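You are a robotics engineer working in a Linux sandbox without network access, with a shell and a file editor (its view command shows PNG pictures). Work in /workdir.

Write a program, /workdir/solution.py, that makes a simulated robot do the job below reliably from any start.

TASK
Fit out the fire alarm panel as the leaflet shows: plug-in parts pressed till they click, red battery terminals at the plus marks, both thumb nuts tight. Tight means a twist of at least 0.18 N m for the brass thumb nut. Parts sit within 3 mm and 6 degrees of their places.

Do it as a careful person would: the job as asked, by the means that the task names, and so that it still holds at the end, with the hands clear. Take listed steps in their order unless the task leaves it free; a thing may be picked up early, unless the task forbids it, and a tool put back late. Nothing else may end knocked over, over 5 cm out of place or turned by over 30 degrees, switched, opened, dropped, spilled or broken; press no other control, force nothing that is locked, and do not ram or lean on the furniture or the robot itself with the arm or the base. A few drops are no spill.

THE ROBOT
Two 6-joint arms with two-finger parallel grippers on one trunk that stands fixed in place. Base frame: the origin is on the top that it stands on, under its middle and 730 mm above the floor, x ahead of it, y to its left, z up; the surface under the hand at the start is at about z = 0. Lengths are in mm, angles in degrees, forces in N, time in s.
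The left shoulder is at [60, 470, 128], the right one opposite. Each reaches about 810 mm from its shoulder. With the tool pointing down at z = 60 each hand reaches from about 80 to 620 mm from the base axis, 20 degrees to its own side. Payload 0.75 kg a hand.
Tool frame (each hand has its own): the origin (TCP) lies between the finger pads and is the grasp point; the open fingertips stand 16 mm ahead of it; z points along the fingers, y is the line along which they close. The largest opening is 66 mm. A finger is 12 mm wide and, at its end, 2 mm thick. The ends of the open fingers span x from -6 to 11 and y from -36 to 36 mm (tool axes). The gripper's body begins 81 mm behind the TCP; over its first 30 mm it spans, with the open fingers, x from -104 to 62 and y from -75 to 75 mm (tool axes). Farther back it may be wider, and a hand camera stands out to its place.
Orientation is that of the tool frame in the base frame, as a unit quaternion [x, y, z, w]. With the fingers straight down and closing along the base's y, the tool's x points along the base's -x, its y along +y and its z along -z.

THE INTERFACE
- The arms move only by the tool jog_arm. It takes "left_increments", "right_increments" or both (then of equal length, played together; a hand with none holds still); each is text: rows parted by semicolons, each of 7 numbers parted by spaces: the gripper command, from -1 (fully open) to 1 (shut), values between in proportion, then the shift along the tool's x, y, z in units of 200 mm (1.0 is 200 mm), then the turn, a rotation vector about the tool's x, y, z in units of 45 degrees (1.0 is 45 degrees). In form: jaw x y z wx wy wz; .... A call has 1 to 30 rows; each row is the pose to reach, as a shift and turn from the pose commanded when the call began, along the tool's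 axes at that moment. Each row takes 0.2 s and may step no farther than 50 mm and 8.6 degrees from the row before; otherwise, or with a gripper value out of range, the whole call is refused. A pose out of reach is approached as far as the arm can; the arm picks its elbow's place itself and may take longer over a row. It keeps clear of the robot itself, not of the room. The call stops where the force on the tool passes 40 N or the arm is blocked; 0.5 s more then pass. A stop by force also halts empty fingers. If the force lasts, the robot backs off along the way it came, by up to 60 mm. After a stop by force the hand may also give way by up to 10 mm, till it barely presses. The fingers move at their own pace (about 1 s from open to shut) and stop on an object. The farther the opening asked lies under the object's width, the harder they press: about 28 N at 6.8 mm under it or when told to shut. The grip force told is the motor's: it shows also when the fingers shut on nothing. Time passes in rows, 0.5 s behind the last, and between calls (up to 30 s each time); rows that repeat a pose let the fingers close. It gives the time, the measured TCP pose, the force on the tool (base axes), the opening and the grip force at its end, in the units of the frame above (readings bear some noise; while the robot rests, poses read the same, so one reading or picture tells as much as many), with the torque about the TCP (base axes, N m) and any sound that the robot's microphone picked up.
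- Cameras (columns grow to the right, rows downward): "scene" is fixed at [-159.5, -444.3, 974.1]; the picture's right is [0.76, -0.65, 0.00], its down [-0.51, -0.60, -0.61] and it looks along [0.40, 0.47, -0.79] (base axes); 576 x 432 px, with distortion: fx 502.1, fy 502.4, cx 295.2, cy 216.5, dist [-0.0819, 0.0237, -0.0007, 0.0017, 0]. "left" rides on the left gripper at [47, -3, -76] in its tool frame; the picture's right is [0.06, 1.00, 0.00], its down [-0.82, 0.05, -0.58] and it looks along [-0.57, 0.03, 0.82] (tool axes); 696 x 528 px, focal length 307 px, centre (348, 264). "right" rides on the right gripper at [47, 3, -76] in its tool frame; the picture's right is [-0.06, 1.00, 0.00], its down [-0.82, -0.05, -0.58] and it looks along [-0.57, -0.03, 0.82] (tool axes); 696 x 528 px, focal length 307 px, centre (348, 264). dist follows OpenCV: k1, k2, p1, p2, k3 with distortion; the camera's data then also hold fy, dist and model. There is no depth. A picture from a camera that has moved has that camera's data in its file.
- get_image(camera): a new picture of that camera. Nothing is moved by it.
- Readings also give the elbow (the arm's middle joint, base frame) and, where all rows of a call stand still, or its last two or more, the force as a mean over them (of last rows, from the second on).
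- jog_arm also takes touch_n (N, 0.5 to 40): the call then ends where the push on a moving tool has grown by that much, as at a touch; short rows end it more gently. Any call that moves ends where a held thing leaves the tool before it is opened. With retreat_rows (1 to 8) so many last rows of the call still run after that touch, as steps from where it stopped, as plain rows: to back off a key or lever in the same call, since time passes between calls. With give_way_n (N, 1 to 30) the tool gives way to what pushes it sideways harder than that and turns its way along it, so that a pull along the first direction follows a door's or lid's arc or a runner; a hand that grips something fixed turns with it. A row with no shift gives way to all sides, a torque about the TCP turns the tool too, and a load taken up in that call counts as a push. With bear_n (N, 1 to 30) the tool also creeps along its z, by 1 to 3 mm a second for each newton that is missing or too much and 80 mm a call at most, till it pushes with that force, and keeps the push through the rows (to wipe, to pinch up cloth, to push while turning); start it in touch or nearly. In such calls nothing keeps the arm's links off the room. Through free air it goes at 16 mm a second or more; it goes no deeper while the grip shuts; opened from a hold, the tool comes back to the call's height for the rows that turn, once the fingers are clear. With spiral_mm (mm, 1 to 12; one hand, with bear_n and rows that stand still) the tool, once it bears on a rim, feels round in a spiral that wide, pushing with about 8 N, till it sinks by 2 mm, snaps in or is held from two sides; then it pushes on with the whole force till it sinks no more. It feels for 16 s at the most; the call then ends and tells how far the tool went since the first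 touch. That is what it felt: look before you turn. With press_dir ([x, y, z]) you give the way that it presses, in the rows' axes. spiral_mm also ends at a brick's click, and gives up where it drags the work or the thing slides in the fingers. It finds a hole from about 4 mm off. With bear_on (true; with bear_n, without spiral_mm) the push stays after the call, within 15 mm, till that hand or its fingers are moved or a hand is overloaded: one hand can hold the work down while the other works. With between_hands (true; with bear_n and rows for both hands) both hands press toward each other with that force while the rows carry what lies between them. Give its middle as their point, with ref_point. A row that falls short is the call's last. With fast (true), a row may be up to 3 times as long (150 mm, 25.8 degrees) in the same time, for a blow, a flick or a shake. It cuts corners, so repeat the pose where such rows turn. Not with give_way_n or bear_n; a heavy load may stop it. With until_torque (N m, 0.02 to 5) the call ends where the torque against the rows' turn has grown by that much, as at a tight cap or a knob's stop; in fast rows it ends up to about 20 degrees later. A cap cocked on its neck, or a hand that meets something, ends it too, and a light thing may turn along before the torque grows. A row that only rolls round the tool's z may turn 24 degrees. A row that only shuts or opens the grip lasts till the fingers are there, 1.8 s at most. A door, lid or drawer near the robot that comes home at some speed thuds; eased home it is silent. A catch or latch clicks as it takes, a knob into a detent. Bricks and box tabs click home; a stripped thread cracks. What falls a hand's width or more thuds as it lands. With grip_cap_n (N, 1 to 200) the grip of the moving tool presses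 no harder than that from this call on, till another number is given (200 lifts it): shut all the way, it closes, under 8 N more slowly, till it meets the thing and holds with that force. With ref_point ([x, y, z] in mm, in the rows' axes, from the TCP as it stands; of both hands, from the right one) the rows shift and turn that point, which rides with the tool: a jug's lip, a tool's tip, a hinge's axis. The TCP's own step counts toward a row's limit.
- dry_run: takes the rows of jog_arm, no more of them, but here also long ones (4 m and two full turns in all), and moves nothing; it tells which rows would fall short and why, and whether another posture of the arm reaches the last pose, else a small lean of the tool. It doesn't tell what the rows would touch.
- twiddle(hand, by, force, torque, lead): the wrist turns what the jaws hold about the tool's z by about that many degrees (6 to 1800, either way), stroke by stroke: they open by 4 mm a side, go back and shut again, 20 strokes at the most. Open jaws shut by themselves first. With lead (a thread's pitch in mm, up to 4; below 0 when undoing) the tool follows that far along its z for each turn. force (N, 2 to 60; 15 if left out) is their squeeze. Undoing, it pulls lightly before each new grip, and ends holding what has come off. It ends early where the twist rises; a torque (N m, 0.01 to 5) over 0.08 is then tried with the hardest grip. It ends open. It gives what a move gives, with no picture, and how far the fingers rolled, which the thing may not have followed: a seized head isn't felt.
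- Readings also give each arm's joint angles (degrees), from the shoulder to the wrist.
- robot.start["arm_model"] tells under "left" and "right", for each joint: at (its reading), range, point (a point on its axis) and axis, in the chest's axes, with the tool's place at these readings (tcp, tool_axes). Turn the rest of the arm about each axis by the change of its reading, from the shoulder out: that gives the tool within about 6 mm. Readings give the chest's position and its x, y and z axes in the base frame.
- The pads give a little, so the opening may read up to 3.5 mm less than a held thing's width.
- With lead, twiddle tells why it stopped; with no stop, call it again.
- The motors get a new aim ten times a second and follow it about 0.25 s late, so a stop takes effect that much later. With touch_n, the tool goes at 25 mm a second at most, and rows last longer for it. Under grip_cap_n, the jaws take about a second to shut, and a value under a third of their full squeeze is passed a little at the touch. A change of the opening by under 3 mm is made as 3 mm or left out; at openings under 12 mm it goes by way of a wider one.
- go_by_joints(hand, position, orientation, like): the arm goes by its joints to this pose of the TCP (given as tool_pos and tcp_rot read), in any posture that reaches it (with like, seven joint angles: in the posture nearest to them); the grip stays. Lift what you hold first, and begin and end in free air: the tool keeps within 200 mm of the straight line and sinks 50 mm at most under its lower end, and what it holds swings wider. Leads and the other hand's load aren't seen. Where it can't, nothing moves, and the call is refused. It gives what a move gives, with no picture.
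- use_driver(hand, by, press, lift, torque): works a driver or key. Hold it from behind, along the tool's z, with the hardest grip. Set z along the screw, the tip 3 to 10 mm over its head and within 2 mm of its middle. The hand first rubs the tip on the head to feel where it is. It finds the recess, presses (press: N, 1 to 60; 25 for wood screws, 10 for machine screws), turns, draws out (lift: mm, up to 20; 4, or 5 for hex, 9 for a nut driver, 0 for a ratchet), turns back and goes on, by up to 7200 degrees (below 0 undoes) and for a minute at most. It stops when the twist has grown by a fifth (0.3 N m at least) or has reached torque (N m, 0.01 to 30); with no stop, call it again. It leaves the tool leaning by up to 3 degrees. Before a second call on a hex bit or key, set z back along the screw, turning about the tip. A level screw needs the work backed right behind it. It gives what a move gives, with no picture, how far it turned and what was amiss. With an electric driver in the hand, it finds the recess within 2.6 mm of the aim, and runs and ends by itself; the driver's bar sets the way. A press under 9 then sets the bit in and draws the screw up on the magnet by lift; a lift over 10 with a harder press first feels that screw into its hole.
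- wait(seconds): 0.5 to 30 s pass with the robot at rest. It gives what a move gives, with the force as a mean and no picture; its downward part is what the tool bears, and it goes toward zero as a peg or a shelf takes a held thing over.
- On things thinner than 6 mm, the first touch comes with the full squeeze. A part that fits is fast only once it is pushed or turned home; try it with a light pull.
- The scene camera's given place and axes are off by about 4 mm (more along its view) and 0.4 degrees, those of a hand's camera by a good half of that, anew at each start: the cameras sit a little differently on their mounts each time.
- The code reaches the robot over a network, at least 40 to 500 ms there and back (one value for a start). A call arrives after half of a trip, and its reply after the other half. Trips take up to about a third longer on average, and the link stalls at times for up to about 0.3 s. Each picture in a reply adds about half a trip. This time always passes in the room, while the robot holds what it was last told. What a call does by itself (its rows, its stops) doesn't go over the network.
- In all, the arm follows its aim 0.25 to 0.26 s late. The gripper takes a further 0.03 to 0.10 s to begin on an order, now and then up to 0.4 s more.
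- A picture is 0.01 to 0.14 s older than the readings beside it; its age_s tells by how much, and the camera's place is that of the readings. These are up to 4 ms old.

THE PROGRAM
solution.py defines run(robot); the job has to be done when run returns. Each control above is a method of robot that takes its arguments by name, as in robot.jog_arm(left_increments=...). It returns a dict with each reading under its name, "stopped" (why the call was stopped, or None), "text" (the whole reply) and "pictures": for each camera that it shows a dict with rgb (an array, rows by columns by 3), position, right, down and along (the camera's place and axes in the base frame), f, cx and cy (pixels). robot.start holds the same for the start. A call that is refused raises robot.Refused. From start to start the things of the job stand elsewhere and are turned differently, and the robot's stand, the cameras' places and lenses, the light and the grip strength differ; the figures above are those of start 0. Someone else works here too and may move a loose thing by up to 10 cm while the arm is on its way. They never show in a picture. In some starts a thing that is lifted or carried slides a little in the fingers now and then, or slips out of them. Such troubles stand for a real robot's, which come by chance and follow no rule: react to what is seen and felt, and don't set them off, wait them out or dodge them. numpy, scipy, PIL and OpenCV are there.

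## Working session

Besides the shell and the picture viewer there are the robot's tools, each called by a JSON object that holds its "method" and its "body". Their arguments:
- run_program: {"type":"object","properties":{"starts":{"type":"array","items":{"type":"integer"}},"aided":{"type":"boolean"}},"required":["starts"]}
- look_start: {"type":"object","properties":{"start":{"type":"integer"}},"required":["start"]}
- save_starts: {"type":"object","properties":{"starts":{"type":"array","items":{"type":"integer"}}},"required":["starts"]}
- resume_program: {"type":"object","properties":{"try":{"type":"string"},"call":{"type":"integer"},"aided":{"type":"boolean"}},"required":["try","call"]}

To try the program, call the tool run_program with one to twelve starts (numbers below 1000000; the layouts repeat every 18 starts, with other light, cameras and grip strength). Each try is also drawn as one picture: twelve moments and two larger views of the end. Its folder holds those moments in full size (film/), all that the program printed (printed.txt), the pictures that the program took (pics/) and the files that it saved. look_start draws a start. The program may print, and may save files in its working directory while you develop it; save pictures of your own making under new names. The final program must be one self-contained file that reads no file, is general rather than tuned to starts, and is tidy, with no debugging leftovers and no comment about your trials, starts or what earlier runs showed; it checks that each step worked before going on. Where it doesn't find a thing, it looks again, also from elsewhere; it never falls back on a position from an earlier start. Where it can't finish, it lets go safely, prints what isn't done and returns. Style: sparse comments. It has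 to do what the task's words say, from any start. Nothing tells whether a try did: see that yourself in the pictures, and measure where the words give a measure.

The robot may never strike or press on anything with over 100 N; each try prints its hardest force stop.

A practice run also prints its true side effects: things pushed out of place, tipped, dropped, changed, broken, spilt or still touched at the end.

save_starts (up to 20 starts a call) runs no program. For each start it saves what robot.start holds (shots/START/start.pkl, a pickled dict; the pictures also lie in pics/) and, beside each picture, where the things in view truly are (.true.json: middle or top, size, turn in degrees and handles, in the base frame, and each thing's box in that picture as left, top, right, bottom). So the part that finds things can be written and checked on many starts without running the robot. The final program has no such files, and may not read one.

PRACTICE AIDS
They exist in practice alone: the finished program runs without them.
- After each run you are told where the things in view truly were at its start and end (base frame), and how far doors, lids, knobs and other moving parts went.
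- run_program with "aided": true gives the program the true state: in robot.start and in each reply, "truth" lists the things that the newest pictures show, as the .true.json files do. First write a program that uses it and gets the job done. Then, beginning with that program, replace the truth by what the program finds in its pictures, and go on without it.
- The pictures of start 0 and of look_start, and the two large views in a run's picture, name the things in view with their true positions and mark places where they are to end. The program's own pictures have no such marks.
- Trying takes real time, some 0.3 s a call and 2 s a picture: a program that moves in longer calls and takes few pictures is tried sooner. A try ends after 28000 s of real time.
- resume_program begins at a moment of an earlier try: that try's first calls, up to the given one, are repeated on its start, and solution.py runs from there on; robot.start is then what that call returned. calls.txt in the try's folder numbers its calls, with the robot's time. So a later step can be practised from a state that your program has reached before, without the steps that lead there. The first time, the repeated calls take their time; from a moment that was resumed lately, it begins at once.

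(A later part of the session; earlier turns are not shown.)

```bash
cd /workdir && ls src dev && wc -l src/*.py && cat src/70_job.py
```

```text
dev:
a12.py
base.py
build.sh
bundle.py
data.py
drops.py
edge0.py
fake.py
final.py
fitfinger.py
fitmisc.py
fitpanel.py
fitparts.py
full.py
lint.py
main_cover.py
main_drop.py
main_dyn.py
main_elbow.py
main_lab.py
main_part.py
main_stiff.py
main_survey.py
main_toss.py
mm.py
mont.py
replay.py
sheet.py
show.py
sub.py
t1.py
t2.py
t3.py
t4.py
t5.py
t_askew.py
t_askplan.py
t_cal.py
t_cover.py
t_cover2.py
t_coverz.py
t_det.py
t_hover.py
t_hover2.py
t_hover3.py
t_hover4.py
t_inhand.py
t_plan.py
t_smoke.py
t_world.py
util.py

src:
00_geometry.py
10_things.py
20_edges.py
25_detect.py
27_held.py
28_askew.py
30_arm.py
40_world.py
50_plan.py
60_setup.py
65_nut.py
70_job.py
   137 src/00_geometry.py
   139 src/10_things.py
   247 src/20_edges.py
   159 src/25_detect.py
   106 src/27_held.py
   148 src/28_askew.py
   362 src/30_arm.py
   155 src/40_world.py
   248 src/50_plan.py
   123 src/60_setup.py
   118 src/65_nut.py
   501 src/70_job.py
  2443 total
# ---------------------------------------------------------------- the job

# How far above its place a part meets what guides it, if that is no socket.
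GUIDES = {BATTERY: BLOCK_TOP - FLOOR_TOP, BAR: STUD_TOP - FLOOR_TOP - BATTERY_TOP,
          NUT: STUD_TOP - FLOOR_TOP - BATTERY_TOP - BAR_THICKNESS}


def snap(j): DBG.setdefault('snaps', []).append(dict(time=DBG['time'], q=[a.q for a in j.arms], things=[(KINDS.index(t.kind), t.pose, t.fitted) for t in j.world.things], held=j.held))  # DBG
class Job(Bench):
    def __init__(self, robot):
        super().__init__(robot)
        self.world, self.held, self.lifted = None, None, None
        self.failed, self.nuts, self.latched, self.lost, self.doubts = [], [], {}, {}, collections.Counter()

    def travel(self, arm, goal, opening=None, load=None):
        """Moves through free air; the other arm gets out of the way first."""
        other = self.arms[1 - self.arms.index(arm)]
        if size(offset(other.tool(), other.rest_pose())[:3]) > 25:
            self.travel(other, other.rest_pose(), 66)
        box = load and Thing(load.kind, inv(arm.tool()) @ load.pose).box()
        path = Sweep(arm, self.world.space(arm, load), max(arm.gap, opening or 0), box, 5).way(goal)
        arm.opening = arm.opening if opening is None else opening
        arm.follow(path)

    def survey(self, done, near=None, pictures=24):
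        """Looks the table over, most thoroughly near that place, till done() holds."""
        (x0, y0), (x1, y1) = WORK_AREA
        cells = lattice(np.arange(x0 + 30, x1 - 40, 35.0), np.arange(y0 + 25, y1 - 25, 35.0), [10.0])
        cells = cells[Space(self.world.fixed).clearance(cells) > 8]
        wish = np.where(cells[:, 0] < x0 + 90, 0.1, 1)
        if near is not None:
            wish = 0.1 + 10 * np.exp(-((cells - near) ** 2).sum(1) / 110 ** 2)
        while self.unread and not done():
            self.world.take_in(self.unread[0])
            wish[self.covers(self.unread.pop(0), cells)] *= 0.15
        stands = []
        for arm in self.arms if not done() else ():
            sweep, view = Sweep(arm, self.world.space(arm), 66, extra=10), self.blanks[arm]
            for x, y, yaw in lattice((50, 170, 290, 410, 500), range(-100, 521, 120), range(-135, 181, 45)):
                T = arm.base @ pointing((x, -arm.sign * y, 170), yaw, -15)
                if arm.margin(T) > 3 and sweep.room(arm.aim(T)) > 1.3:
                    view.camera = T @ view.mount
                    stands.append((arm, T, self.covers(view, cells)))
        for _ in range(pictures):
            if done():
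                break
            gains = [wish[seen].sum() / (1 + size(arm.aim(T) - arm.q) / 400) for arm, T, seen in stands]
            arm, T, seen = stands.pop(int(np.argmax(gains)))
            log('survey', arm.side, T[:3, 3], '%.1f' % max(gains), [k.name for k in self.world.missing()])  # DBG
            try:
                self.travel(arm, T, 66)
            except Trouble as trouble:
                print(trouble)
                continue
            self.world.take_in(arm.look())
            wish[seen] *= 0.15

    def views_round(self, place, distance):
        """Pictures of a place from three sides."""
        stands, views = {}, []
        for arm in self.arms:
            sweep = Sweep(arm, self.world.space(arm), 66, extra=10)
            poses = [arm.viewing(place, distance, *angles, 160) for angles in lattice(range(0, 360, 30), (-25, -12, 0))]
            stands[arm] = [T for T in poses if T[2, 3] > 90 and arm.margin(T) > 3 and sweep.room(arm.aim(T)) > 1.3]
        arm = max(self.arms, key=lambda arm: len(stands[arm]) - size(arm.tool()[:3, 3] - place) / 100)
        for _ in range(min(3, len(stands[arm]))):
            self.travel(arm, max(stands[arm], key=lambda T: -size(arm.aim(T) - arm.q) / 8 + min(
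                (size((T @ arm.mount())[:3, 3] - view.eye) for view in views), default=0)), 66)
            views.append(arm.look())
            views[-1].camera = inv(self.correction(views[-1])) @ views[-1].camera
            DBG['pics'][-1]['final'] = views[-1].camera  # DBG
        return views

    def look_askew(self, kind, place):
        """Looks for a fallen part that doesn't lie flat on the table: first from afar, then closely."""
        world, thing = self.world, None
        for distance in (250, 180 + kind.extent[0] / 2, 200 + kind.extent[0] / 2):
            try:
                views = self.views_round(place, distance)
            except Trouble as trouble:
                print(trouble)
                views = []
            world.things = [other for other in world.things if other is not thing]
            before, thing = thing, find_askew(views, kind, place, world.solids())
            if not thing:
                return
            world.things.append(thing)
            if before and thing.quality > 0.7 and size(thing.centre - place) < 40:
                return
            place = thing.centre
        world.things.remove(thing)

    def look_for(self, kind):
        """Where the usual look has just led nowhere, the part is sized up from several sides instead."""
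        def found():
            return kind not in self.world.missing()

        near = self.lost.pop(kind, None)
        if near is not None:
            if self.doubts[kind] % 2:
                self.survey(found, near, 3)
            else:
                self.world.things = [thing for thing in self.world.things
                                     if thing not in self.world.loose(kind) or size(thing.centre[:2] - near[:2]) > 25]
            if not found():
                self.look_askew(kind, near + [0, 0, 15])
        self.survey(found, near)
        for y in (80, -80):
            if not found():
                self.look_askew(kind, np.array([0, y, 15.0]))

    def forget(self, thing, place):
        """The part has to be looked for again, first near that place."""
        self.world.things = [other for other in self.world.things if other is not thing]
        self.doubts[thing.kind] += thing.kind not in self.lost
        self.lost[thing.kind] = place * [1, 1, 0]

    def covers(self, view, cells):
        around = cells[:, None] + np.c_[circle(0, 0, 44, 4), np.zeros(4)]
        close = np.linalg.norm(cells - view.eye, axis=1) < 360
        return close & view.shows(around).all(1) & view.sees(cells, self.world.backdrop)

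    def pinpoint(self, view, thing, plan):
        """The pose of the part under the hand, if it is still there and the fingers have room."""
        world, before, centre = self.world, thing.pose, thing.centre
        seen = recognise(view, thing, world.solids(thing))
        log('   hover', view.index, seen and '%.2f' % seen.quality, seen and offset(seen.pose, before))  # DBG
        if seen:
            thing.lay(seen.pose)
        else:
            self.forget(thing, centre)
        world.take_in(view, thing)
        if not seen or size((seen.centre - centre)[:2]) > 7 or size(offset(seen.pose, before)[3:]) > 45:
            raise Trouble('the %s is not where it was' % thing.kind.name)
        if Sweep(plan.arm, world.space(plan.arm, thing), plan.opening).room(plan.arm.aim(thing.pose @ plan.grip)) < 0.3:
            raise Trouble('there is no room for the fingers at the %s' % thing.kind.name)
        return seen.pose

    def take(self, thing, plan):
        arm = plan.arm
        self.travel(arm, thing.pose @ plan.grip @ shift(z=-BACK_OFF), plan.opening)
        view = arm.look()
        seen = self.correction(view) @ thing.pose if thing.askew else self.pinpoint(view, thing, plan)
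        goal = seen @ plan.grip
        miss = arm.settle(goal, 1.5, 2, by=[goal @ shift(z=-16)])
        log('   at grip', miss, arm.force)  # DBG
        if size(miss[:3] * [1, 1, 0.6]) > 4:
            raise Trouble('the hand does not get to the %s' % thing.kind.name)
        arm.set_jaws(0, grip_cap_n=FULL_GRIP)
        log('   gap', arm.gap, plan.width)  # DBG
        if not -5 < arm.gap - plan.width < 3:
            arm.set_jaws(plan.opening)
            raise Trouble('the %s was not gripped well' % thing.kind.name)
        self.held, self.lifted, self.doubts[thing.kind] = self.gripped(inv(arm.tool()) @ seen, plan), None, 0
        arm.slide(shift(z=LIFT) @ arm.tool())

    @staticmethod
    def gripped(before, plan):
        """The fingers centre a part and square it up; the rest stays as it was."""
        change = offset(before @ plan.grip, np.eye(4)) * [1, 0, 1, 0, 1, 0]
        return nudge(np.eye(4), change) @ inv(plan.grip)

    def bring(self, thing, plan, height):
        thing.pose = plan.arm.tool() @ self.held
        self.travel(plan.arm, shift(z=height) @ plan.goal @ inv(self.held), load=thing)

    def see_grip(self, view, thing, plan):
        """Measures how the part sits between the fingers, unless it looks as it did over the plain table."""
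        if view.gap < plan.width - 5:
            raise Trouble('the %s has left the fingers' % thing.kind.name)
        if self.lifted:
            before, self.held = self.lifted
            if sits_alike(before, view, thing.kind, self.held):
                log('   alike', view.index)  # DBG
                return
        held, sure = in_fingers(view, thing.kind, self.held)
        log('   in hand', view.index, '%.2f' % sure, offset(held, self.held), '%.2f' % DBG['held'][0])  # DBG
        DBG['pics'][view.index].update(held=(KINDS.index(thing.kind), held), guess=self.held)  # DBG
        if sure > (0.3 if thing.kind is COVER else 0.45):
            self.held = held

    def put_down(self, thing, plan):
        arm = plan.arm
        self.bring(thing, plan, LIFT)
        self.see_grip(arm.look(), thing, plan)
        miss = arm.settle(shift(z=4) @ plan.goal @ inv(self.held), 2.5, 2)
        if arm.force[2] < 7:
            if size(miss[:3]) > 9:
                raise Trouble('the %s does not get down to the table' % thing.kind.name)
            down, depth = arm.fine(arm.aimed)[1], np.clip(4.8 - miss[2], 1, 9)
            arm.steer([(arm.aimed + z * down, arm.slack, 0) for z in np.linspace(0, depth, int(depth / 1.6) + 2)[1:]])
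        log('   put', offset(arm.tool() @ self.held, plan.goal), arm.force)  # DBG
        arm.ease()
        thing.lay(plan.goal)
        arm.let_go(plan.opening)

    def correction(self, view):
        """Where the panel seems to stand in this view."""
        model = Model(self.world.panel + [s for thing in self.world.things if thing.fitted for s in thing.solids()])
        fit = self.sight_panel(view, model, 0.54)
        return fit.pose if fit else np.eye(4)

    def line_up(self, thing, plan):
        """Where the place is for this arm, by a picture that shows the held part over it."""
        view = plan.arm.look()
        self.see_grip(view, thing, plan)
        view.free &= ~view.covered(Thing(thing.kind, view.tool @ self.held).solids(), 4)
        return self.correction(view) @ plan.goal

    def misfit(self, arm, seat):
        return offset(arm.tool() @ self.held, seat)

    def enter(self, arm, kind, seat, attempt):
        """Sets the part into its guide; where it catches on the rim, the hand feels for the way in."""
        guide, drop = GUIDES.get(kind, SOCKET_DEPTH), 1.8 if kind is NUT else 3.2
        arm.clicked = False
        arm.settle(shift(z=guide + 3) @ seat @ inv(self.held), 0.8, 2)
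        log('   above', self.misfit(arm, seat), arm.force)  # DBG
        arm.bear(5, [STILL] * int(5 + guide / 2))
        log('   bears', self.misfit(arm, seat), arm.force, 'SNAP' * arm.clicked)  # DBG
        if (attempt or self.misfit(arm, seat)[2] > guide - drop) and not arm.clicked:
            arm.bear(5, [STILL] * 3, spiral_mm=2)
            log('   SPIRAL', self.misfit(arm, seat), arm.force, 'SNAP' * arm.clicked)  # DBG
        return arm.clicked or self.misfit(arm, seat)[2] < guide + (3 if kind is NUT else attempt - 1.8)

    def press_home(self, arm, seat):
        for force in (11, 15, 19, 23, 27, 30, 33):
            heard = arm.clicked
            arm.push(max(force, 15 * heard))
            log('   press', force, self.misfit(arm, seat), arm.force, 'SNAP' * arm.clicked)  # DBG
            if heard or self.misfit(arm, seat)[2] < -5:
                break
        return arm.clicked

    def set_home(self, thing, plan):
        """For a part that only stands in its place."""
        arm = plan.arm
        for force in (7, 9):
            arm.push(force)
            log('   press', force, arm.force)  # DBG
        arm.ease()
        miss = self.misfit(arm, self.line_up(thing, plan))
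        log('   SET', thing.kind.name, miss)  # DBG
        return miss[2] < 3.5 and size(miss[3:]) < 4

    def make_fast(self, thing, plan, seat):
        if thing.kind in (BATTERY, BAR):
            return self.set_home(thing, plan)
        if thing.kind is not NUT:
            return self.press_home(plan.arm, seat)
        plan.arm.ease()
        nut = Nut(thing, plan, shift(*self.misfit(plan.arm, seat)[:2] / 2) @ seat)
        if nut.start():
            self.nuts.append(nut)
        return nut in self.nuts

    def install(self, thing, plan):
        arm, kind = plan.arm, thing.kind
        high = 13 + (FUSE_TOP - BOARD_TOP if kind is COVER else GUIDES.get(kind, SOCKET_DEPTH))
        view = arm.look()
        self.see_grip(view, thing, plan)
        self.lifted = view, self.held
        self.bring(thing, plan, high)
        for attempt in range(4):
            seat = self.line_up(thing, plan)
            goal = seat @ inv(self.held)
            sweep = Sweep(arm, self.world.space(arm, thing), plan.width)
            room = sweep.room(arm.aim(shift(z=1.5) @ plan.goal @ inv(self.held)))
            if arm.margin(goal) < -4 or size(offset(arm.reachable(goal), goal)) > 2.5 or room < 0.4:
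                log('   sits', arm.margin(goal), offset(arm.reachable(goal), goal), room)  # DBG
                raise Trouble('the %s sits badly in the fingers' % kind.name)
            if self.enter(arm, kind, seat, attempt) and self.make_fast(thing, plan, seat):
                break
            log('   AGAIN', kind.name)  # DBG
            arm.ease()
            arm.slide(shift(z=high - self.misfit(arm, seat)[2]) @ arm.tool())
            arm.follow([arm.aim(arm.reachable(shift(z=high) @ goal))])
        else:
            raise Trouble('the %s does not go into its place' % kind.name)
        thing.pose, thing.fitted = plan.goal, True
        if arm.clicked:
            self.latched[thing] = plan
        if kind is not NUT:
            arm.ease()
            arm.let_go(self.opening_at(thing, plan))

    def opening_at(self, thing, plan):
        """How far the fingers can open beside a part in its place."""
        space, q = self.world.space(plan.arm, thing), plan.arm.aim(shift(z=1) @ plan.goal @ plan.grip)
        return next((gap for gap in (plan.width + 14, plan.width + 10) if Sweep(plan.arm, space, gap).room(q) > 1),
                    plan.width + (6 if thing.kind.foot else 9))

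    def press_again(self, thing):
        """Returns whether this was the part that had come undone."""
        plan = self.latched[thing]
        arm, opening = plan.arm, self.opening_at(thing, plan)
        self.travel(arm, plan.goal @ plan.grip @ shift(z=-BACK_OFF), opening)
        view = arm.look()
        seat = self.correction(view) @ plan.goal
        seen = confirm(view, thing.kind, seat, self.world.solids(thing), 3)
        log('MEND', thing.kind.name, view.index, DBG['conf'][:3])  # DBG
        if not seen:
            del self.latched[thing]
            self.forget(thing, thing.centre)
            return True
        goal, arm.clicked = shift(z=1) @ seat @ plan.grip, False
        arm.settle(goal, 1.5, 2, by=[goal @ shift(z=-16)])
        arm.set_jaws(0, grip_cap_n=FULL_GRIP)
        try:
            self.held = inv(arm.tool()) @ seat
            return self.press_home(arm, seat)
        finally:
            arm.ease()
            arm.let_go(opening)

    def mend(self):
        """A pop tells of a latch that has come undone. Returns whether a part has left its place for good."""
        places, count = np.array(self.left.pops + self.right.pops).reshape(-1, 3), len(self.latched)
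        self.left.pops, self.right.pops = [], []
        near = {thing: np.linalg.norm(places - thing.centre, axis=1).min(initial=1e3) for thing in self.latched}
        for thing in sorted(near, key=near.get)[:4]:
            try:
                if near[thing] > 110 or self.press_again(thing):
                    break
            except Trouble as trouble:
                print(trouble)
        return len(self.latched) < count

    def recover(self, thing, plan, before):
        """Frees the hand after a mishap; a part that it still holds goes back to where it was."""
        arm = plan.arm
        if arm.clicked and plan.final:
            thing.pose, thing.fitted = plan.goal, True
        for attempt in range(5):
            try:
                if arm.holds(plan.width) and not thing.fitted and attempt > 1:
                    arm.bear(3, [STILL] * 25)
                elif arm.holds(plan.width) and not thing.fitted:
                    arm.ease()
                    arm.slide(shift(z=LIFT) @ arm.tool())
                    return self.put_down(thing, plan._replace(goal=before))
                if arm.opening == 0 and not thing.fitted:
                    self.forget(thing, arm.tool()[:3, 3])
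                    log('LOST', thing.kind.name, arm.tool()[:3, 3], arm.force)  # DBG
                if arm.opening == 0 and (thing.fitted or arm.holds(plan.width)):
                    arm.set_jaws(plan.width + 8)
                if arm.tool()[2, 3] < STUD_TOP + 40:
                    arm.slide(arm.tool() @ shift(z=-BACK_OFF))
                arm.opening = plan.opening
                return None
            except Trouble as trouble:
                log('TROUBLE in recover', trouble)  # DBG
                print('Still freeing the hand, because %s.' % trouble)
        raise Trouble('the %s hand does not get free' % arm.side)

    def way_out(self, thing, seat):
        """A plan for a part in a tight spot; if need be, the fingers meet it on the skew and pull it round."""
        true, about = thing.pose, shift(*thing.centre)
        skews = [about @ turn(axis, side * angle) @ inv(about)
                 for axis, angle in (('z', 20), ('x', 12), ('y', 12)) for side in (-1, 1)]
        for care, skew in [(care, np.eye(4)) for care in (1, 0.6, 0.3)] + list(itertools.product((0.6, 0.3), skews)):
            thing.pose = skew @ true
            plan = Planner(self.world, thing, seat, self.failed, care).plan()
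            if plan:
                return plan
        thing.pose = true
        return None

    def choose(self, kind, seat):
        """The next part to move and the plan for it: one of this kind, or else a neighbour that is in its way."""
        world = self.world
        for thing in (thing for thing in world.things if thing.askew):
            plan = self.way_out(thing, seat if thing.kind is kind else dict(SEATS)[thing.kind])
            if plan:
                return thing, plan
        things = sorted(world.loose(kind), key=lambda thing: (thing.up != UPRIGHT, size(thing.centre - seat[:3, 3])))
        for care, thing in itertools.product((1, 0.6), things):
            plan = Planner(world, thing, seat, self.failed, care).plan()
            if plan:
                return thing, plan
        place = things[0].centre
        for other in sorted(world.loose(), key=lambda other: size(other.centre - place)):
            if other.kind is not kind and size(other.centre - place) < 75 + other.kind.extent[0] / 2:
                plan = Planner(world, other, dict(SEATS)[other.kind], self.failed, 0.8).clear_away(place)
                if plan:
                    return other, plan
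        return things[0], None

    def fit(self, kind, seat):
        for _ in range(20):
            for lost in list(self.lost) or [kind] * (not self.world.loose(kind)):
                self.look_for(lost)
            if not self.world.loose(kind):
                raise Trouble('the %s was not found' % kind.name)
            snap(self)  # DBG
            thing, plan = self.choose(kind, seat)
            if not plan:
                print('No hand can take the %s as it seems to lie; looking again.' % kind.name)
                self.forget(thing, thing.centre)
                continue
            before, plan.arm.clicked = thing.pose, False
            log('PLAN', thing.kind.name, plan.arm.side, 'cost %.1f' % plan.cost, plan.width, plan.opening, thing.centre, thing.up, '->', plan.goal[:3, 3], plan.final, plan.arm.aim(thing.pose @ plan.grip).round(), plan.arm.aim(plan.goal @ plan.grip).round())  # DBG
            try:
                self.take(thing, plan)
                (self.install if plan.final else self.put_down)(thing, plan)
            except Trouble as trouble:
                log('TROUBLE', trouble); snap(self)  # DBG
                print('Trying again because %s.' % trouble)
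                self.failed.append((plan.arm, before @ plan.grip))
                self.recover(thing, plan, plan.goal if thing.askew else before)
                if thing.askew and thing in self.world.things:
                    self.forget(thing, thing.centre)
            if thing.fitted and kind is NUT:
                self.run_down(self.nuts[-1])
            if self.mend() or thing.fitted:
                return
        raise Trouble('the %s could not be fitted' % kind.name)

    def go_to(self, nut):
        self.travel(nut.arm, nut.grip(-100) @ shift(z=-BACK_OFF), nut.opening)

    def height_of(self, nut):
        """How far the nut in the fingers seems to stand over its place."""
        self.held, self.lifted = inv(nut.arm.tool()) @ shift(z=1) @ nut.seat, None
        height = self.misfit(nut.arm, self.line_up(nut.thing, nut.plan))[2]
        log('   NUTSEEN', height, nut.turns)  # DBG
        return height

    def run_down(self, nut):
        """The first nut stops just short of the bar, or it would lever the bar's other end up against the second."""
        first = self.nuts[0]
        turns = FREE_TURNS if nut is first else 2 * FREE_TURNS
        for _ in range(4):
            nut.run(turns)
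            height = self.height_of(nut)
            if height > 3:
                nut.take(0, LIGHT_GRIP)
                height = min(height, self.height_of(nut))
            if height <= 3:
                return nut.let_go()
            if nut is first:
                turns = nut.turns + (height - 2.5) / PITCH
            else:
                nut.let_go()
                self.go_to(first)
                first.back_off()
                self.go_to(nut)
        raise Trouble('the thumb nut does not go down its stud')

    def tighten(self):
        """Tightens the nuts in turn, till one is found still tight after the other's turn."""
        for visit in range(8):
            nut = self.nuts[visit % len(self.nuts)]
            self.go_to(nut)
            turned = nut.tighten()
            nut.let_go()
            if visit >= len(self.nuts) and turned < 30:
                return
        raise Trouble('the thumb nuts do not stay tight')

    def open_seats(self):
        taken = [thing.pose[:3, 3] for thing in (self.world.things if self.world else ()) if thing.fitted]
        return [(kind, seat) for kind, seat in SEATS if all(size(place - seat[:3, 3]) > 1 for place in taken)]

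    def begin(self):
        views = self.calibrate()
        self.unread, self.blanks = views, {view.arm: copy.copy(view) for view in views}
        self.world = World(self.arms, find_leaflet(views))
        self.survey(lambda: not self.world.missing())
        self.unread = []

    def stand_clear(self):
        """Sets down whatever is still held, and takes both hands away."""
        for arm in sorted(self.arms, key=lambda arm: arm.tool()[2, 3]) if self.world else ():
            for _ in range(3):
                try:
                    if arm.holds(11):
                        arm.bear(3, [STILL] * 25)
                        arm.let_go(arm.gap + 10)
                    if size(offset(arm.tool(), arm.rest_pose())[:3]) > 25:
                        self.travel(arm, arm.rest_pose(), 66)
                    break
                except Trouble as trouble:
                    print(trouble)


def run(robot):
    job = Job(robot)
    try:
        job.begin()
        for _ in range(len(SEATS) + 6):
            if job.open_seats():
                job.fit(*job.open_seats()[0])
        if job.open_seats():
            raise Trouble('parts keep coming undone')
        job.tighten()
        print('The panel is fitted out.')
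    except Trouble as trouble:
        steps = ['fit the ' + kind.name for kind, _ in job.open_seats()] + ['tighten the thumb nuts']
        print('Stopped because %s. Not done: %s.' % (trouble, '; '.join(steps)))
    job.stand_clear()
```

```bash
cd /workdir && cat src/50_plan.py src/25_detect.py
```

```text
# ---------------------------------------------------------------- choosing grips and ways

WIDEST = 54
DIP = 18  # how far the soft arm may swing below its way at speed
Plan = collections.namedtuple('Plan', 'cost arm grip width opening goal final')


def hand_outline(gap):
    """Points on the hand, in its own frame, and the room that each one needs."""
    sections, points = np.array(FINGER[::-1], float).T, []
    for z in (16, 12, 7, 1, -6, -14, -23, -33, -43, -52, -66):
        x0, x1, y0, y1 = (np.interp(z, sections[0], column) for column in sections[1:])
        points += [(x, side * (gap / 2 + y), z) for x in np.linspace(x0, x1, 4) for y in (y0, y1) for side in (-1, 1)]
    points += itertools.product((-38, -4, 30), np.linspace(-75, 75, 7), (-81, -100))
    camera = (54, -70), (42, -76), (62, -82), (55, -110), (-60, -84), (-83, -88), (-106, -92), (-118, -115), (-70, -130)
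    points += [(x, y, z) for x, z in camera for y in (-25, 0, 25)]
    points += [(x, y, z) for x, y in circle(0, 0, 80, 8) for z in (-135, -175, -215)]
    points = np.array(points, float)
    return points, 1.5 + 0.06 * (TIP[2] - points[:, 2])


class Sweep:
    """The room round an arm with its fingers at some gap, and perhaps with a load."""

    def __init__(self, arm, space, gap, load=None, extra=0.0, care=1.0):
        self.arm, self.space = arm, space
        self.points, self.needs = hand_outline(gap)
        if load is not None:
            counts = np.ceil(load[1] / 6).astype(int) + 1
            grid = carry(load[0], lattice(*map(np.linspace, -load[1], load[1], counts)))
            self.points, self.needs = np.r_[self.points, grid], np.r_[self.needs, np.full(len(grid), 3.0)]
        self.needs = care * self.needs + extra

    def room(self, q, dip=0):
        """The least ratio of room to need; under 1 is too tight."""
        T = shift(z=-dip) @ self.arm.tool(q)
        points = carry(T, self.points)
        forearm = np.linspace(carry(T, (0, 0, -HAND)), (self.arm.base @ self.arm.elbow(q))[:3, 3], 7)[:-2]
        return min((np.minimum(self.space.clearance(points), points[:, 2]) / self.needs).min(),
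                   self.space.clearance(forearm).min() / 45)

    def cost(self, T):
        """How awkward it is to work at this tool pose, to back off from it and to lift; None where it can't be done."""
        arm = self.arm
        margin, room = arm.margin(T), 9.0
        if margin < 0 or min(arm.margin(arm.reachable(P)) for P in (T @ shift(z=-BACK_OFF), shift(z=LIFT) @ T)) < 0:
            return None
        for share in (0, 0.3, 0.6, 1):
            room = min(room, self.room(arm.aim(arm.reachable(T @ shift(z=-share * BACK_OFF)))))
            if room < 1:
                return None
        return max(0, 1 - margin / 14) + max(0, 1 - (room - 1) / 0.8)

    def raised(self, T, height):
        T = self.arm.reachable(shift(z=max(height - T[2, 3], 0)) @ T)
        return np.clip(self.arm.aim(T), JOINT_LOW, JOINT_HIGH)

    def crossings(self, start, goal):
        """Stations between two poses: direct ways from the lowest up, then ever wider detours."""
        heights, dice = (0, 70, 90, 110, 135, 160, 200, 250, 310), np.random.default_rng(0)
        for height in heights:
            yield [self.raised(start, height), self.raised(goal, height)]
        for spread in np.linspace(40, 130, 250):
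            a, b = (self.raised(T, dice.choice(heights[:7])) for T in (start, goal))
            shares = np.sort(dice.uniform(-0.3, 1.3, dice.integers(1, 3)).clip(0, 1))
            stations = [shift(*dice.normal(0, spread, 2)) @ self.arm.tool(a + (b - a) * share) for share in shares]
            yield [a, *(self.raised(T, dice.choice(heights[1:7])) for T in stations), b]

    def tightest(self, stations, ends, enough):
        """The least room along a way, against what can be asked so near its ends; gives up below `enough`."""
        least, legs = 1.0, zip(stations, stations[1:], [0] + [DIP] * (len(stations) - 3) + [0])
        for q, dip in ((q, dip) for a, b, dip in legs for q in self.arm.between(a, b, 18)):
            asked = min(1, *(room + size(self.arm.tool(q)[:2, 3] - place) / 100 for place, room in ends))
            least = min(least, (max(self.room(q, dip), 0) + 0.05) / (asked + 0.05))
            if least <= enough:
                break
        return least

    def way(self, goal):
        """Joint vectors that lead up, across and down to the goal, no higher than need be."""
        arm, start, end = self.arm, self.arm.tool(), self.raised(goal, 0)
        ends = [(arm.tool(q)[:2, 3], 0.85 * max(self.room(q), 0)) for q in (arm.q, end)]
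        best, across = 0.5, None
        for count, stations in enumerate(self.crossings(start, goal)):
            room = self.tightest([arm.q, *stations, end], ends, best)
            if room > best:
                best, across = room, stations
                DBG['way'] = (count, round(room, 2))  # DBG
            if best >= (1 if count < 60 else 0.85):
                break
        if not across:
            raise Trouble('there is no clear way for the %s arm' % arm.side)
        log('   way', *DBG['way'])  # DBG
        path = [q for a, b in zip(across, across[1:]) for q in arm.between(a, b, 29)]
        return arm.between(arm.q, across[0], 18) + path + across[-1:] + arm.between(across[-1], end, 14)


def next_up(kind, up):
    """The side to turn upward next, by a quarter turn about an axis that the fingers can span."""
    if up[2] == 0 and abs(np.cross(up, UPRIGHT) @ kind.extent) <= WIDEST:
        return UPRIGHT
    return (0, 1, 0) if up[2] and kind.extent[0] <= WIDEST else (1, 0, 0)


def grip_at(tip, across, direction, on_axis=False):
    axes = np.array([np.cross(across, direction), across, direction]).T
    return pose(axes, tip - axes @ (TIP * [not on_axis, 1, 1]))


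def turning_grips(kind, up, new_up):
    """Grips that slant so far that the hand clears the table before and after a quarter turn."""
    up, new_up = np.array(up), np.array(new_up)
    across = np.cross(up, new_up)
    for tilt, cost in ((38, 0), (35, 0.3), (41, 0.3), (32, 0.8)):
        direction = -up * np.cos(np.radians(tilt)) - new_up * np.sin(np.radians(tilt))
        tip = kind.centre + [0, 0, kind.foot / 2] + 5 * direction
        for axis, least in ((up, 2.6 + 5.1 * np.sin(np.radians(tilt))), (new_up, 7.0)):
            tip = tip + axis * max(0, least - (tip - kind.centre) @ axis - abs(kind.extent @ axis) / 2)
        yield cost, grip_at(tip, across, direction), abs(kind.extent @ across)


def level_grips(kind, up, cramped=False):
    """Grips from above; where the room is cramped, also shallow ones and such off the middle."""
    up = np.array(up)
    height, shares = abs(kind.extent @ up), (1, 0.65, 0.45)[:2 + cramped]
    for across in np.r_[np.eye(3), -np.eye(3)]:
        width, along = abs(kind.extent @ across), np.cross(across, up)
        if across @ up or width > WIDEST or kind.round and across[0] and up[2]:
            continue
        length = abs(kind.extent @ along)
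        slides = (0, 12, -12, 20, -20, 27, -27) if length > 90 else (0, length / 5, -length / 5)[:1 + 2 * cramped]
        for lean, slide, share in itertools.product((0, 10, -10, 20, -20, 30, -30), slides, shares):
            direction = -up * np.cos(np.radians(lean)) + along * np.sin(np.radians(lean))
            deepest = height - 2.6 - 5.1 * abs(direction @ along) - 1.3 * kind.foot * up[2]
            depth = min(max(0.6 * height, 12), 20, deepest) * share
            tip = kind.centre + up * (height / 2 - depth) + along * slide + (direction @ along) * along * depth / 2
            if up[2] == 0 and across[2] == 0:
                tip[2] += kind.foot / 2
            cost = (lean / 15) ** 2 + abs(slide) / 15 + 2 * (1 - share) + 0.4 * (width > length) + (across[2] != 0)
            if depth > (5 if share == 1 or cramped and not (kind.round and up[1]) else 7.5):
                yield cost, grip_at(tip, across, direction, kind is NUT), width


class Planner:
    """Finds the next move of a part: into its place, or to a spot on the table from where that gets easier."""

    def __init__(self, world, thing, seat, avoid=(), care=1.0):
        self.world, self.thing, self.kind, self.avoid, self.care = world, thing, thing.kind, avoid, care
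        self.spaces = {arm: world.space(arm, thing) for arm in world.arms}
        self.sweeps, self.reserved = {}, []
        self.endings = self.ways_in(self.kind.alike(seat))

    def cost(self, arm, gap, T):
        if (arm, gap) not in self.sweeps:
            self.sweeps[arm, gap] = Sweep(arm, self.spaces[arm], gap, care=self.care)
        return self.sweeps[arm, gap].cost(T)

    def ways_in(self, seats):
        plans = []
        for cost, grip, width in sorted(level_grips(self.kind, UPRIGHT), key=lambda option: option[0]):
            if plans and cost > min(plans)[0] + 1.5 or self.kind is NUT and grip[2, 2] > -0.999:
                continue
            for arm, seat in itertools.product(self.world.arms, seats):
                more = self.cost(arm, width + 5, seat @ grip)
                if more is not None:
                    facing = 0.002 * abs(arm.sign * arm.aim(seat @ grip)[5] + 140 * (self.kind is NUT))
                    plans.append(Plan(cost + more + facing + 1e-6 * len(plans), arm, grip, width, None, seat, True))
        return [plan for plan in sorted(plans) if plan.cost < min(plans).cost + 2][:16]

    def picks(self, T, plans):
        """Those plans that can start with the part at this pose, with the cost of that added."""
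        spins = range(0, 360, 30) if self.kind.round and abs(T[2, 2]) > 0.9 else (0,)
        for plan, spin in itertools.product(plans, spins):
            grip = turn('z', spin) @ plan.grip
            for slack, penalty in ((14, 0), (8, 0.6)):
                opening = min(plan.width + slack, 66)
                more = self.cost(plan.arm, opening, T @ grip)
                if more is not None:
                    more += penalty + 0.001 * abs(plan.arm.aim(T @ grip)[5])
                    gaps = [(P - T @ grip)[:3] for arm, P in self.avoid if arm is plan.arm]
                    more += 3 * sum(size(gap) < 6 and size(gap[:, :3]) < 0.3 for gap in gaps)
                    goal = None if plan.goal is None else plan.goal @ turn('z', -spin)
                    yield plan._replace(cost=plan.cost + more, grip=grip, opening=opening, goal=goal)
                    break

    def starts(self, grips):
        return [Plan(cost + 0.5 * (arm is not self.endings[0].arm), arm, grip, width, None, None, False)
                for cost, grip, width in grips for arm in self.world.arms]

    def onward(self, T):
        """The cost of the next pick if the part stood like this, or None."""
        up = Thing(self.kind, T).up
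        plans = self.endings[:6]
        if up != UPRIGHT:
            plans = self.starts([next(turning_grips(self.kind, up, next_up(self.kind, up)))])
        plan = next(self.picks(T, plans), None)
        return plan and plan.cost - (self.endings[0].cost if up == UPRIGHT else 0)

    def spots(self):
        """Free places on the table, the handiest first."""
        (x0, y0), (_, y1) = WORK_AREA
        grid = lattice(np.arange(x0 + 150, 140, 25.0), np.arange(y0 + 70, y1 - 90, 25.0), [5.0])
        grid = np.r_[[[*self.thing.centre[:2], 5]], grid]
        free = Space([*self.world.fixed, *self.reserved, block(-100, 100, -186, 186, 10),
                      *(thing.box() for thing in self.world.things if thing is not self.thing)]).distances(grid).min(0)
        free -= max(size(self.kind.extent[:2]), size(self.kind.extent[::2]) * (self.thing.up != UPRIGHT)) / 2
        costs = (np.linalg.norm(grid - self.thing.centre, axis=1) / 250 + np.maximum(0, 45 - free) / 25
                 + np.linalg.norm(grid - self.endings[0].goal[:3, 3], axis=1) / 500)
        return [(costs[i], grid[i]) for i in np.argsort(costs) if free[i] > 14]

    def move(self, grips, new_up):
        picks = sorted(self.picks(self.thing.pose, self.starts(grips)), key=lambda plan: plan.cost)
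        picks = [plan for arm in self.world.arms for plan in [plan for plan in picks if plan.arm is arm][:3]]
        best = Plan(np.inf, *[None] * 6)
        for cost, spot in self.spots() if picks else ():
            if cost + min(plan.cost for plan in picks) > best.cost - 0.5:
                break
            for yaw in range(0, 360, 20):
                goal = shift(*spot[:2]) @ turn('z', yaw) @ self.kind.resting(new_up)
                onward = self.onward(goal) if any(plan.arm.margin(goal @ plan.grip) > 0 for plan in picks) else None
                for plan in picks if onward is not None else ():
                    swing = size(plan.arm.aim(goal @ plan.grip) - plan.arm.aim(self.thing.pose @ plan.grip))
                    total = cost + plan.cost + onward + swing / 500
                    more = self.cost(plan.arm, plan.opening, goal @ plan.grip) if total < best.cost else None
                    if more is not None and total + more < best.cost:
                        best = plan._replace(cost=total + more, goal=goal)
        return best if best.arm else None

    def clear_away(self, place):
        """A move that takes the part well away from that place."""
        self.reserved = [post(place, 80, 10)]
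        return self.move(list(level_grips(self.kind, self.thing.up)), self.thing.up) if self.endings else None

    def plan(self):
        kind, up = self.kind, self.thing.up
        if not self.endings:
            return None
        if self.thing.askew:
            return self.move(list(level_grips(kind, up, True)), up)
        if up == UPRIGHT:
            plan = min(self.picks(self.thing.pose, self.endings), key=lambda plan: plan.cost, default=None)
            good = plan and plan.cost < self.endings[0].cost + 2.8
        else:
            plan = self.move(list(turning_grips(kind, up, next_up(kind, up))), next_up(kind, up))
            good = plan and plan.cost < 5.5
        return plan if good else self.move(list(level_grips(kind, up)), up) or plan


# ---------------------------------------------------------------- recognising loose parts

def likeness(rgb, colour, light, sheen=0.0, tolerance=4.0):
    """How well pixels fit a surface of this colour under some light in that range, from 0 to 1."""
    colour = np.array(colour, np.float32)
    level, hue = rgb.mean(-1), colour - colour.mean()
    tinge = rgb - level[..., None]
    lit = np.clip(tinge @ hue / (hue @ hue) if size(hue) > 20 else level / colour.mean(), *light)
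    rest = level - lit * colour.mean()
    rest -= np.clip(rest, -5 - sheen / 4, sheen)
    off = ((tinge - lit[..., None] * hue) ** 2).sum(-1) / (tolerance + 0.13 * lit * size(hue)) ** 2
    return np.exp(-0.5 * (off + (rest / 6) ** 2))


def surface(rgb, kind, solid, facing_up, shade=1.0):
    if kind is COVER:
        tinted = np.clip((blueness(rgb) - 0.006) / 0.018, 0, 1) * likeness(rgb, solid.colour, (0.5, 1.3), 0, 12)
        return np.maximum(tinted, 0.8 * (rgb.min(-1) > 185))
    if max(solid.colour) < 80 and solid is not kind.solids[0]:
        return likeness(rgb, solid.colour, (0.25, 1.9 if facing_up else 1.3), 5, 6)
    dim, bright = kind.light if facing_up else (0.27 * kind.light[0], 0.7 * kind.light[1] - 0.25 * (kind is RELAY))
    if kind is NUT and facing_up:
        glare = (rgb[..., 1] > 195) & (rgb[..., 0] - rgb[..., 2] > 55)
        return np.maximum(likeness(rgb, solid.colour, (shade * dim, bright), kind.sheen, kind.tolerance), glare)
    sheen = kind.sheen if solid is kind.solids[0] else 60
    return likeness(rgb, solid.colour, (shade * dim, bright), sheen if facing_up else 0.6 * sheen, kind.tolerance)


def bare(rgb, kind):
    return 1 - surface(rgb, kind, kind.solids[0], True) if kind is COVER else likeness(rgb, TABLE, (0.6, 1.1), 0, 5)


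class Patch:
    """A piece of a picture round a place, with the evidence for each of a kind's surfaces."""

    def __init__(self, view, kind, place, slack, solids, shade=1.0):
        self.view, self.kind, self.model = view, kind, Model(kind.solids)
        radius = size(kind.extent) / 2
        cube = CUBE * 0.8
        inner, outer = view.box(place + cube * (radius + 2)), view.box(place + cube * (radius + 2 + slack))
        self.step = max(np.sqrt(np.prod(inner[1] - inner[0])) / (46 if radius < 40 else 80), 1)
        self.rim = int(np.clip((inner[0] - outer[0]).max() / self.step, 1, 40))
        count = np.minimum(((inner[1] - inner[0]) / self.step).astype(int), 160) + 2 * self.rim
        self.pixels = inner[0] + (np.stack(np.meshgrid(*map(np.arange, count)), -1) - self.rim) * self.step
        self.scenery = view.scenery(solids, *outer)
        self.shown = view.sample(self.pixels, np.pad(view.free[1:-1, 1:-1], 1).astype(np.float32))[..., 0] > 0.5
        ground = self.shown.copy()
        if self.scenery:
            depth = self.scenery.cast(view, np.eye(4), self.pixels.reshape(-1, 2))[2].reshape(ground.shape)
            ground &= depth > 1e8
            self.shown &= depth > carry(inv(view.camera), place)[2] - 3
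        rgb = view.sample(self.pixels, view.soft)
        greys = rgb[ground & (np.ptp(rgb, axis=2) < 0.09 * rgb.mean(2)) & (rgb.mean(2) > 68)]
        rgb = rgb * (TABLE / np.median(greys, 0) if len(greys) > 0.15 * ground.size else np.ones(3))
        if kind is COVER:
            rgb = view.sample(self.pixels, view.tinged)
        self.likes = np.array([surface(rgb, kind, solid, up, shade) for solid in kind.solids for up in (False, True)])
        other = np.maximum(bare(rgb, kind), 0.35)
        gains = self.likes - other
        self.gains = (np.concatenate([gains, -np.maximum(gains[:2].max(0), 0)[None] * ground]) * self.shown)

    def window(self, maps):
        return maps[..., self.rim:-self.rim, self.rim:-self.rim]

    def labels(self, T):
        """Which surface each pixel of the window would show; the last label is a band round the part."""
        pixels = self.pixels[self.rim:-self.rim, self.rim:-self.rim]
        solid, face, _ = self.model.cast(self.view, T, pixels.reshape(-1, 2))
        labels = np.where(solid < 0, -1, 2 * solid + (self.model.normals @ T[2, :3] > 0.7)[face])
        labels = labels.reshape(pixels.shape[:2])
        band = cv2.dilate((labels >= 0).astype(np.uint8), np.ones((7, 7), np.uint8)) > 0
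        return np.where(band & (labels < 0), len(self.gains) - 1, labels)

    def slide(self, T, level):
        """The best score within the slack, and the pose that has it: as high as before, or as far from the camera."""
        labels = self.labels(T)
        scores = sum(cv2.matchTemplate(gain.astype(np.float32), (labels == i).astype(np.float32), cv2.TM_CCORR)
                     for i, gain in enumerate(self.gains))
        row, column = np.unravel_index(scores.argmax(), scores.shape)
        centre = carry(T, self.kind.centre)
        pixel = self.view.project(centre) + (np.array([column, row]) - self.rim) * self.step
        place = self.view.at_height(pixel, centre[2]) if level else \
            self.view.eye + unit(self.view.rays(pixel)) * size(centre - self.view.eye)
        return scores.max(), shift(*(place - centre)) @ T

    def judge(self, T):
        """The score, the share of the part that looks right, the share of it in view, and the spill round it."""
        labels, shown = self.labels(T), self.window(self.shown)
        body, band = (labels >= 0) & (labels < len(self.likes)), labels == len(self.likes)
        gains = np.take_along_axis(self.window(self.gains), np.maximum(labels, 0)[None], 0)[0] * (labels >= 0)
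        likes = np.take_along_axis(self.window(self.likes), np.clip(labels, 0, len(self.likes) - 1)[None], 0)[0]
        core = (cv2.erode(body.astype(np.uint8), np.ones((3, 3), np.uint8)) > 0) & shown
        if core.sum() < 12:
            return 0, 0, 0, 1
        return gains.sum(), likes[core].mean(), shown[body].mean(), -gains[band].mean()


def rests_of(kind):
    if kind is BAR:
        return [(UPRIGHT, 180), ((0, 1, 0), 180)]
    if kind is BATTERY:
        return [(up, 360) for up in (UPRIGHT, (0, 1, 0), (1, 0, 0), (-1, 0, 0))] + [((0, 0, -1), 180)]
    if kind is COVER:
        return [(UPRIGHT, 180)]
    if kind.round:
        return [(UPRIGHT, 1), ((0, 1, 0), 360), ((0, 0, -1), 1)]
    return [(UPRIGHT, 180), ((0, 1, 0), 360), ((1, 0, 0), 360), ((0, 0, -1), 180)]


def locate(view, kind, guesses, slack, solids, spread=(4, 4, 1.0, 0.4, 0.4, 6), level=True):
    """The part near one of the guessed poses, or None."""
    place = np.mean([carry(T, kind.centre) for T in guesses], 0)
    patch = Patch(view, kind, place, slack, solids)
    centred, found = Model([solid.moved(shift(*-kind.centre)) for solid in kind.solids]), []
    ranked, tried = sorted((patch.slide(T, level) for T in guesses), key=lambda item: -item[0]), collections.Counter()
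    for score, T in ranked:
        up = Thing(kind, T).up
        if score <= 0 or tried[up] > 2 or score < (0.8 if tried[up] else 0.6) * ranked[0][0]:
            continue
        tried[up] += 1
        reaches = np.maximum(np.array([3, 2, 1.2, 1, 1]) * patch.step, 2).round()
        fit = Fit(centred, view, T @ shift(*kind.centre), spread, reaches, max(patch.step * 1.5, 2.5), patch.scenery)
        T = fit.pose @ shift(*-kind.centre)
        score, right, shown, spill = patch.judge(T)
        found.append((score * fit.share, T, fit.share, right, shown, spill))
    DBG['last'] = (0, 0, 0, 0, patch, guesses[0], [])  # DBG
    if not found:
        return None
    _, T, share, right, shown, spill = max(found, key=lambda item: item[0])
    DBG['last'] = (share, right, shown, spill, patch, T, [f[0] for f in found])  # DBG
    if share < 0.55 or right < 0.5 or shown < 0.55 or spill > (0.3 if kind is BATTERY else 0.17):
        return None
    return Thing(kind, T, share * right * shown * (1 - spill), size(view.eye - place))


def blobs(view, kind, ground):
    """Places where the kind's colour shows in about the right amount."""
    ground = ground[::2, ::2]
    rgb, mask = (view.tinged if kind is COVER else view.even)[::2, ::2][ground], np.zeros(ground.shape, np.uint8)
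    mask[ground] = np.maximum(*(surface(rgb, kind, kind.solids[0], up) for up in (False, True))) - bare(rgb, kind) > 0.4
    mask = cv2.morphologyEx(mask, cv2.MORPH_OPEN, np.ones((2, 2), np.uint8))
    _, _, stats, middles = cv2.connectedComponentsWithStats(mask)
    a, b, c = sorted(kind.extent)
    for area, middle in zip(stats[1:, 4], middles[1:] * 2):
        place = view.at_height(middle, a * 0.7)
        ray = carry(inv(view.camera), place)
        area *= (2 * ray[2] / view.f) ** 2 * ray[2] / size(ray)
        if 0.25 * a * c < area < 1.3 * (a * b + b * c + a * c) and size(ray) < 420:
            yield place


def search(view, kind, place, solids):
    step = 7.5 if kind.extent[0] > 60 else 15
    guesses = [shift(*place[:2]) @ turn('z', yaw) @ kind.resting(up)
               for up, span in rests_of(kind) for yaw in np.arange(0, span, step)]
    DBG['searches'] = DBG.get('searches', 0) + 1  # DBG
    return locate(view, kind, guesses, 8 + 0.2 * kind.extent[0], solids)
```

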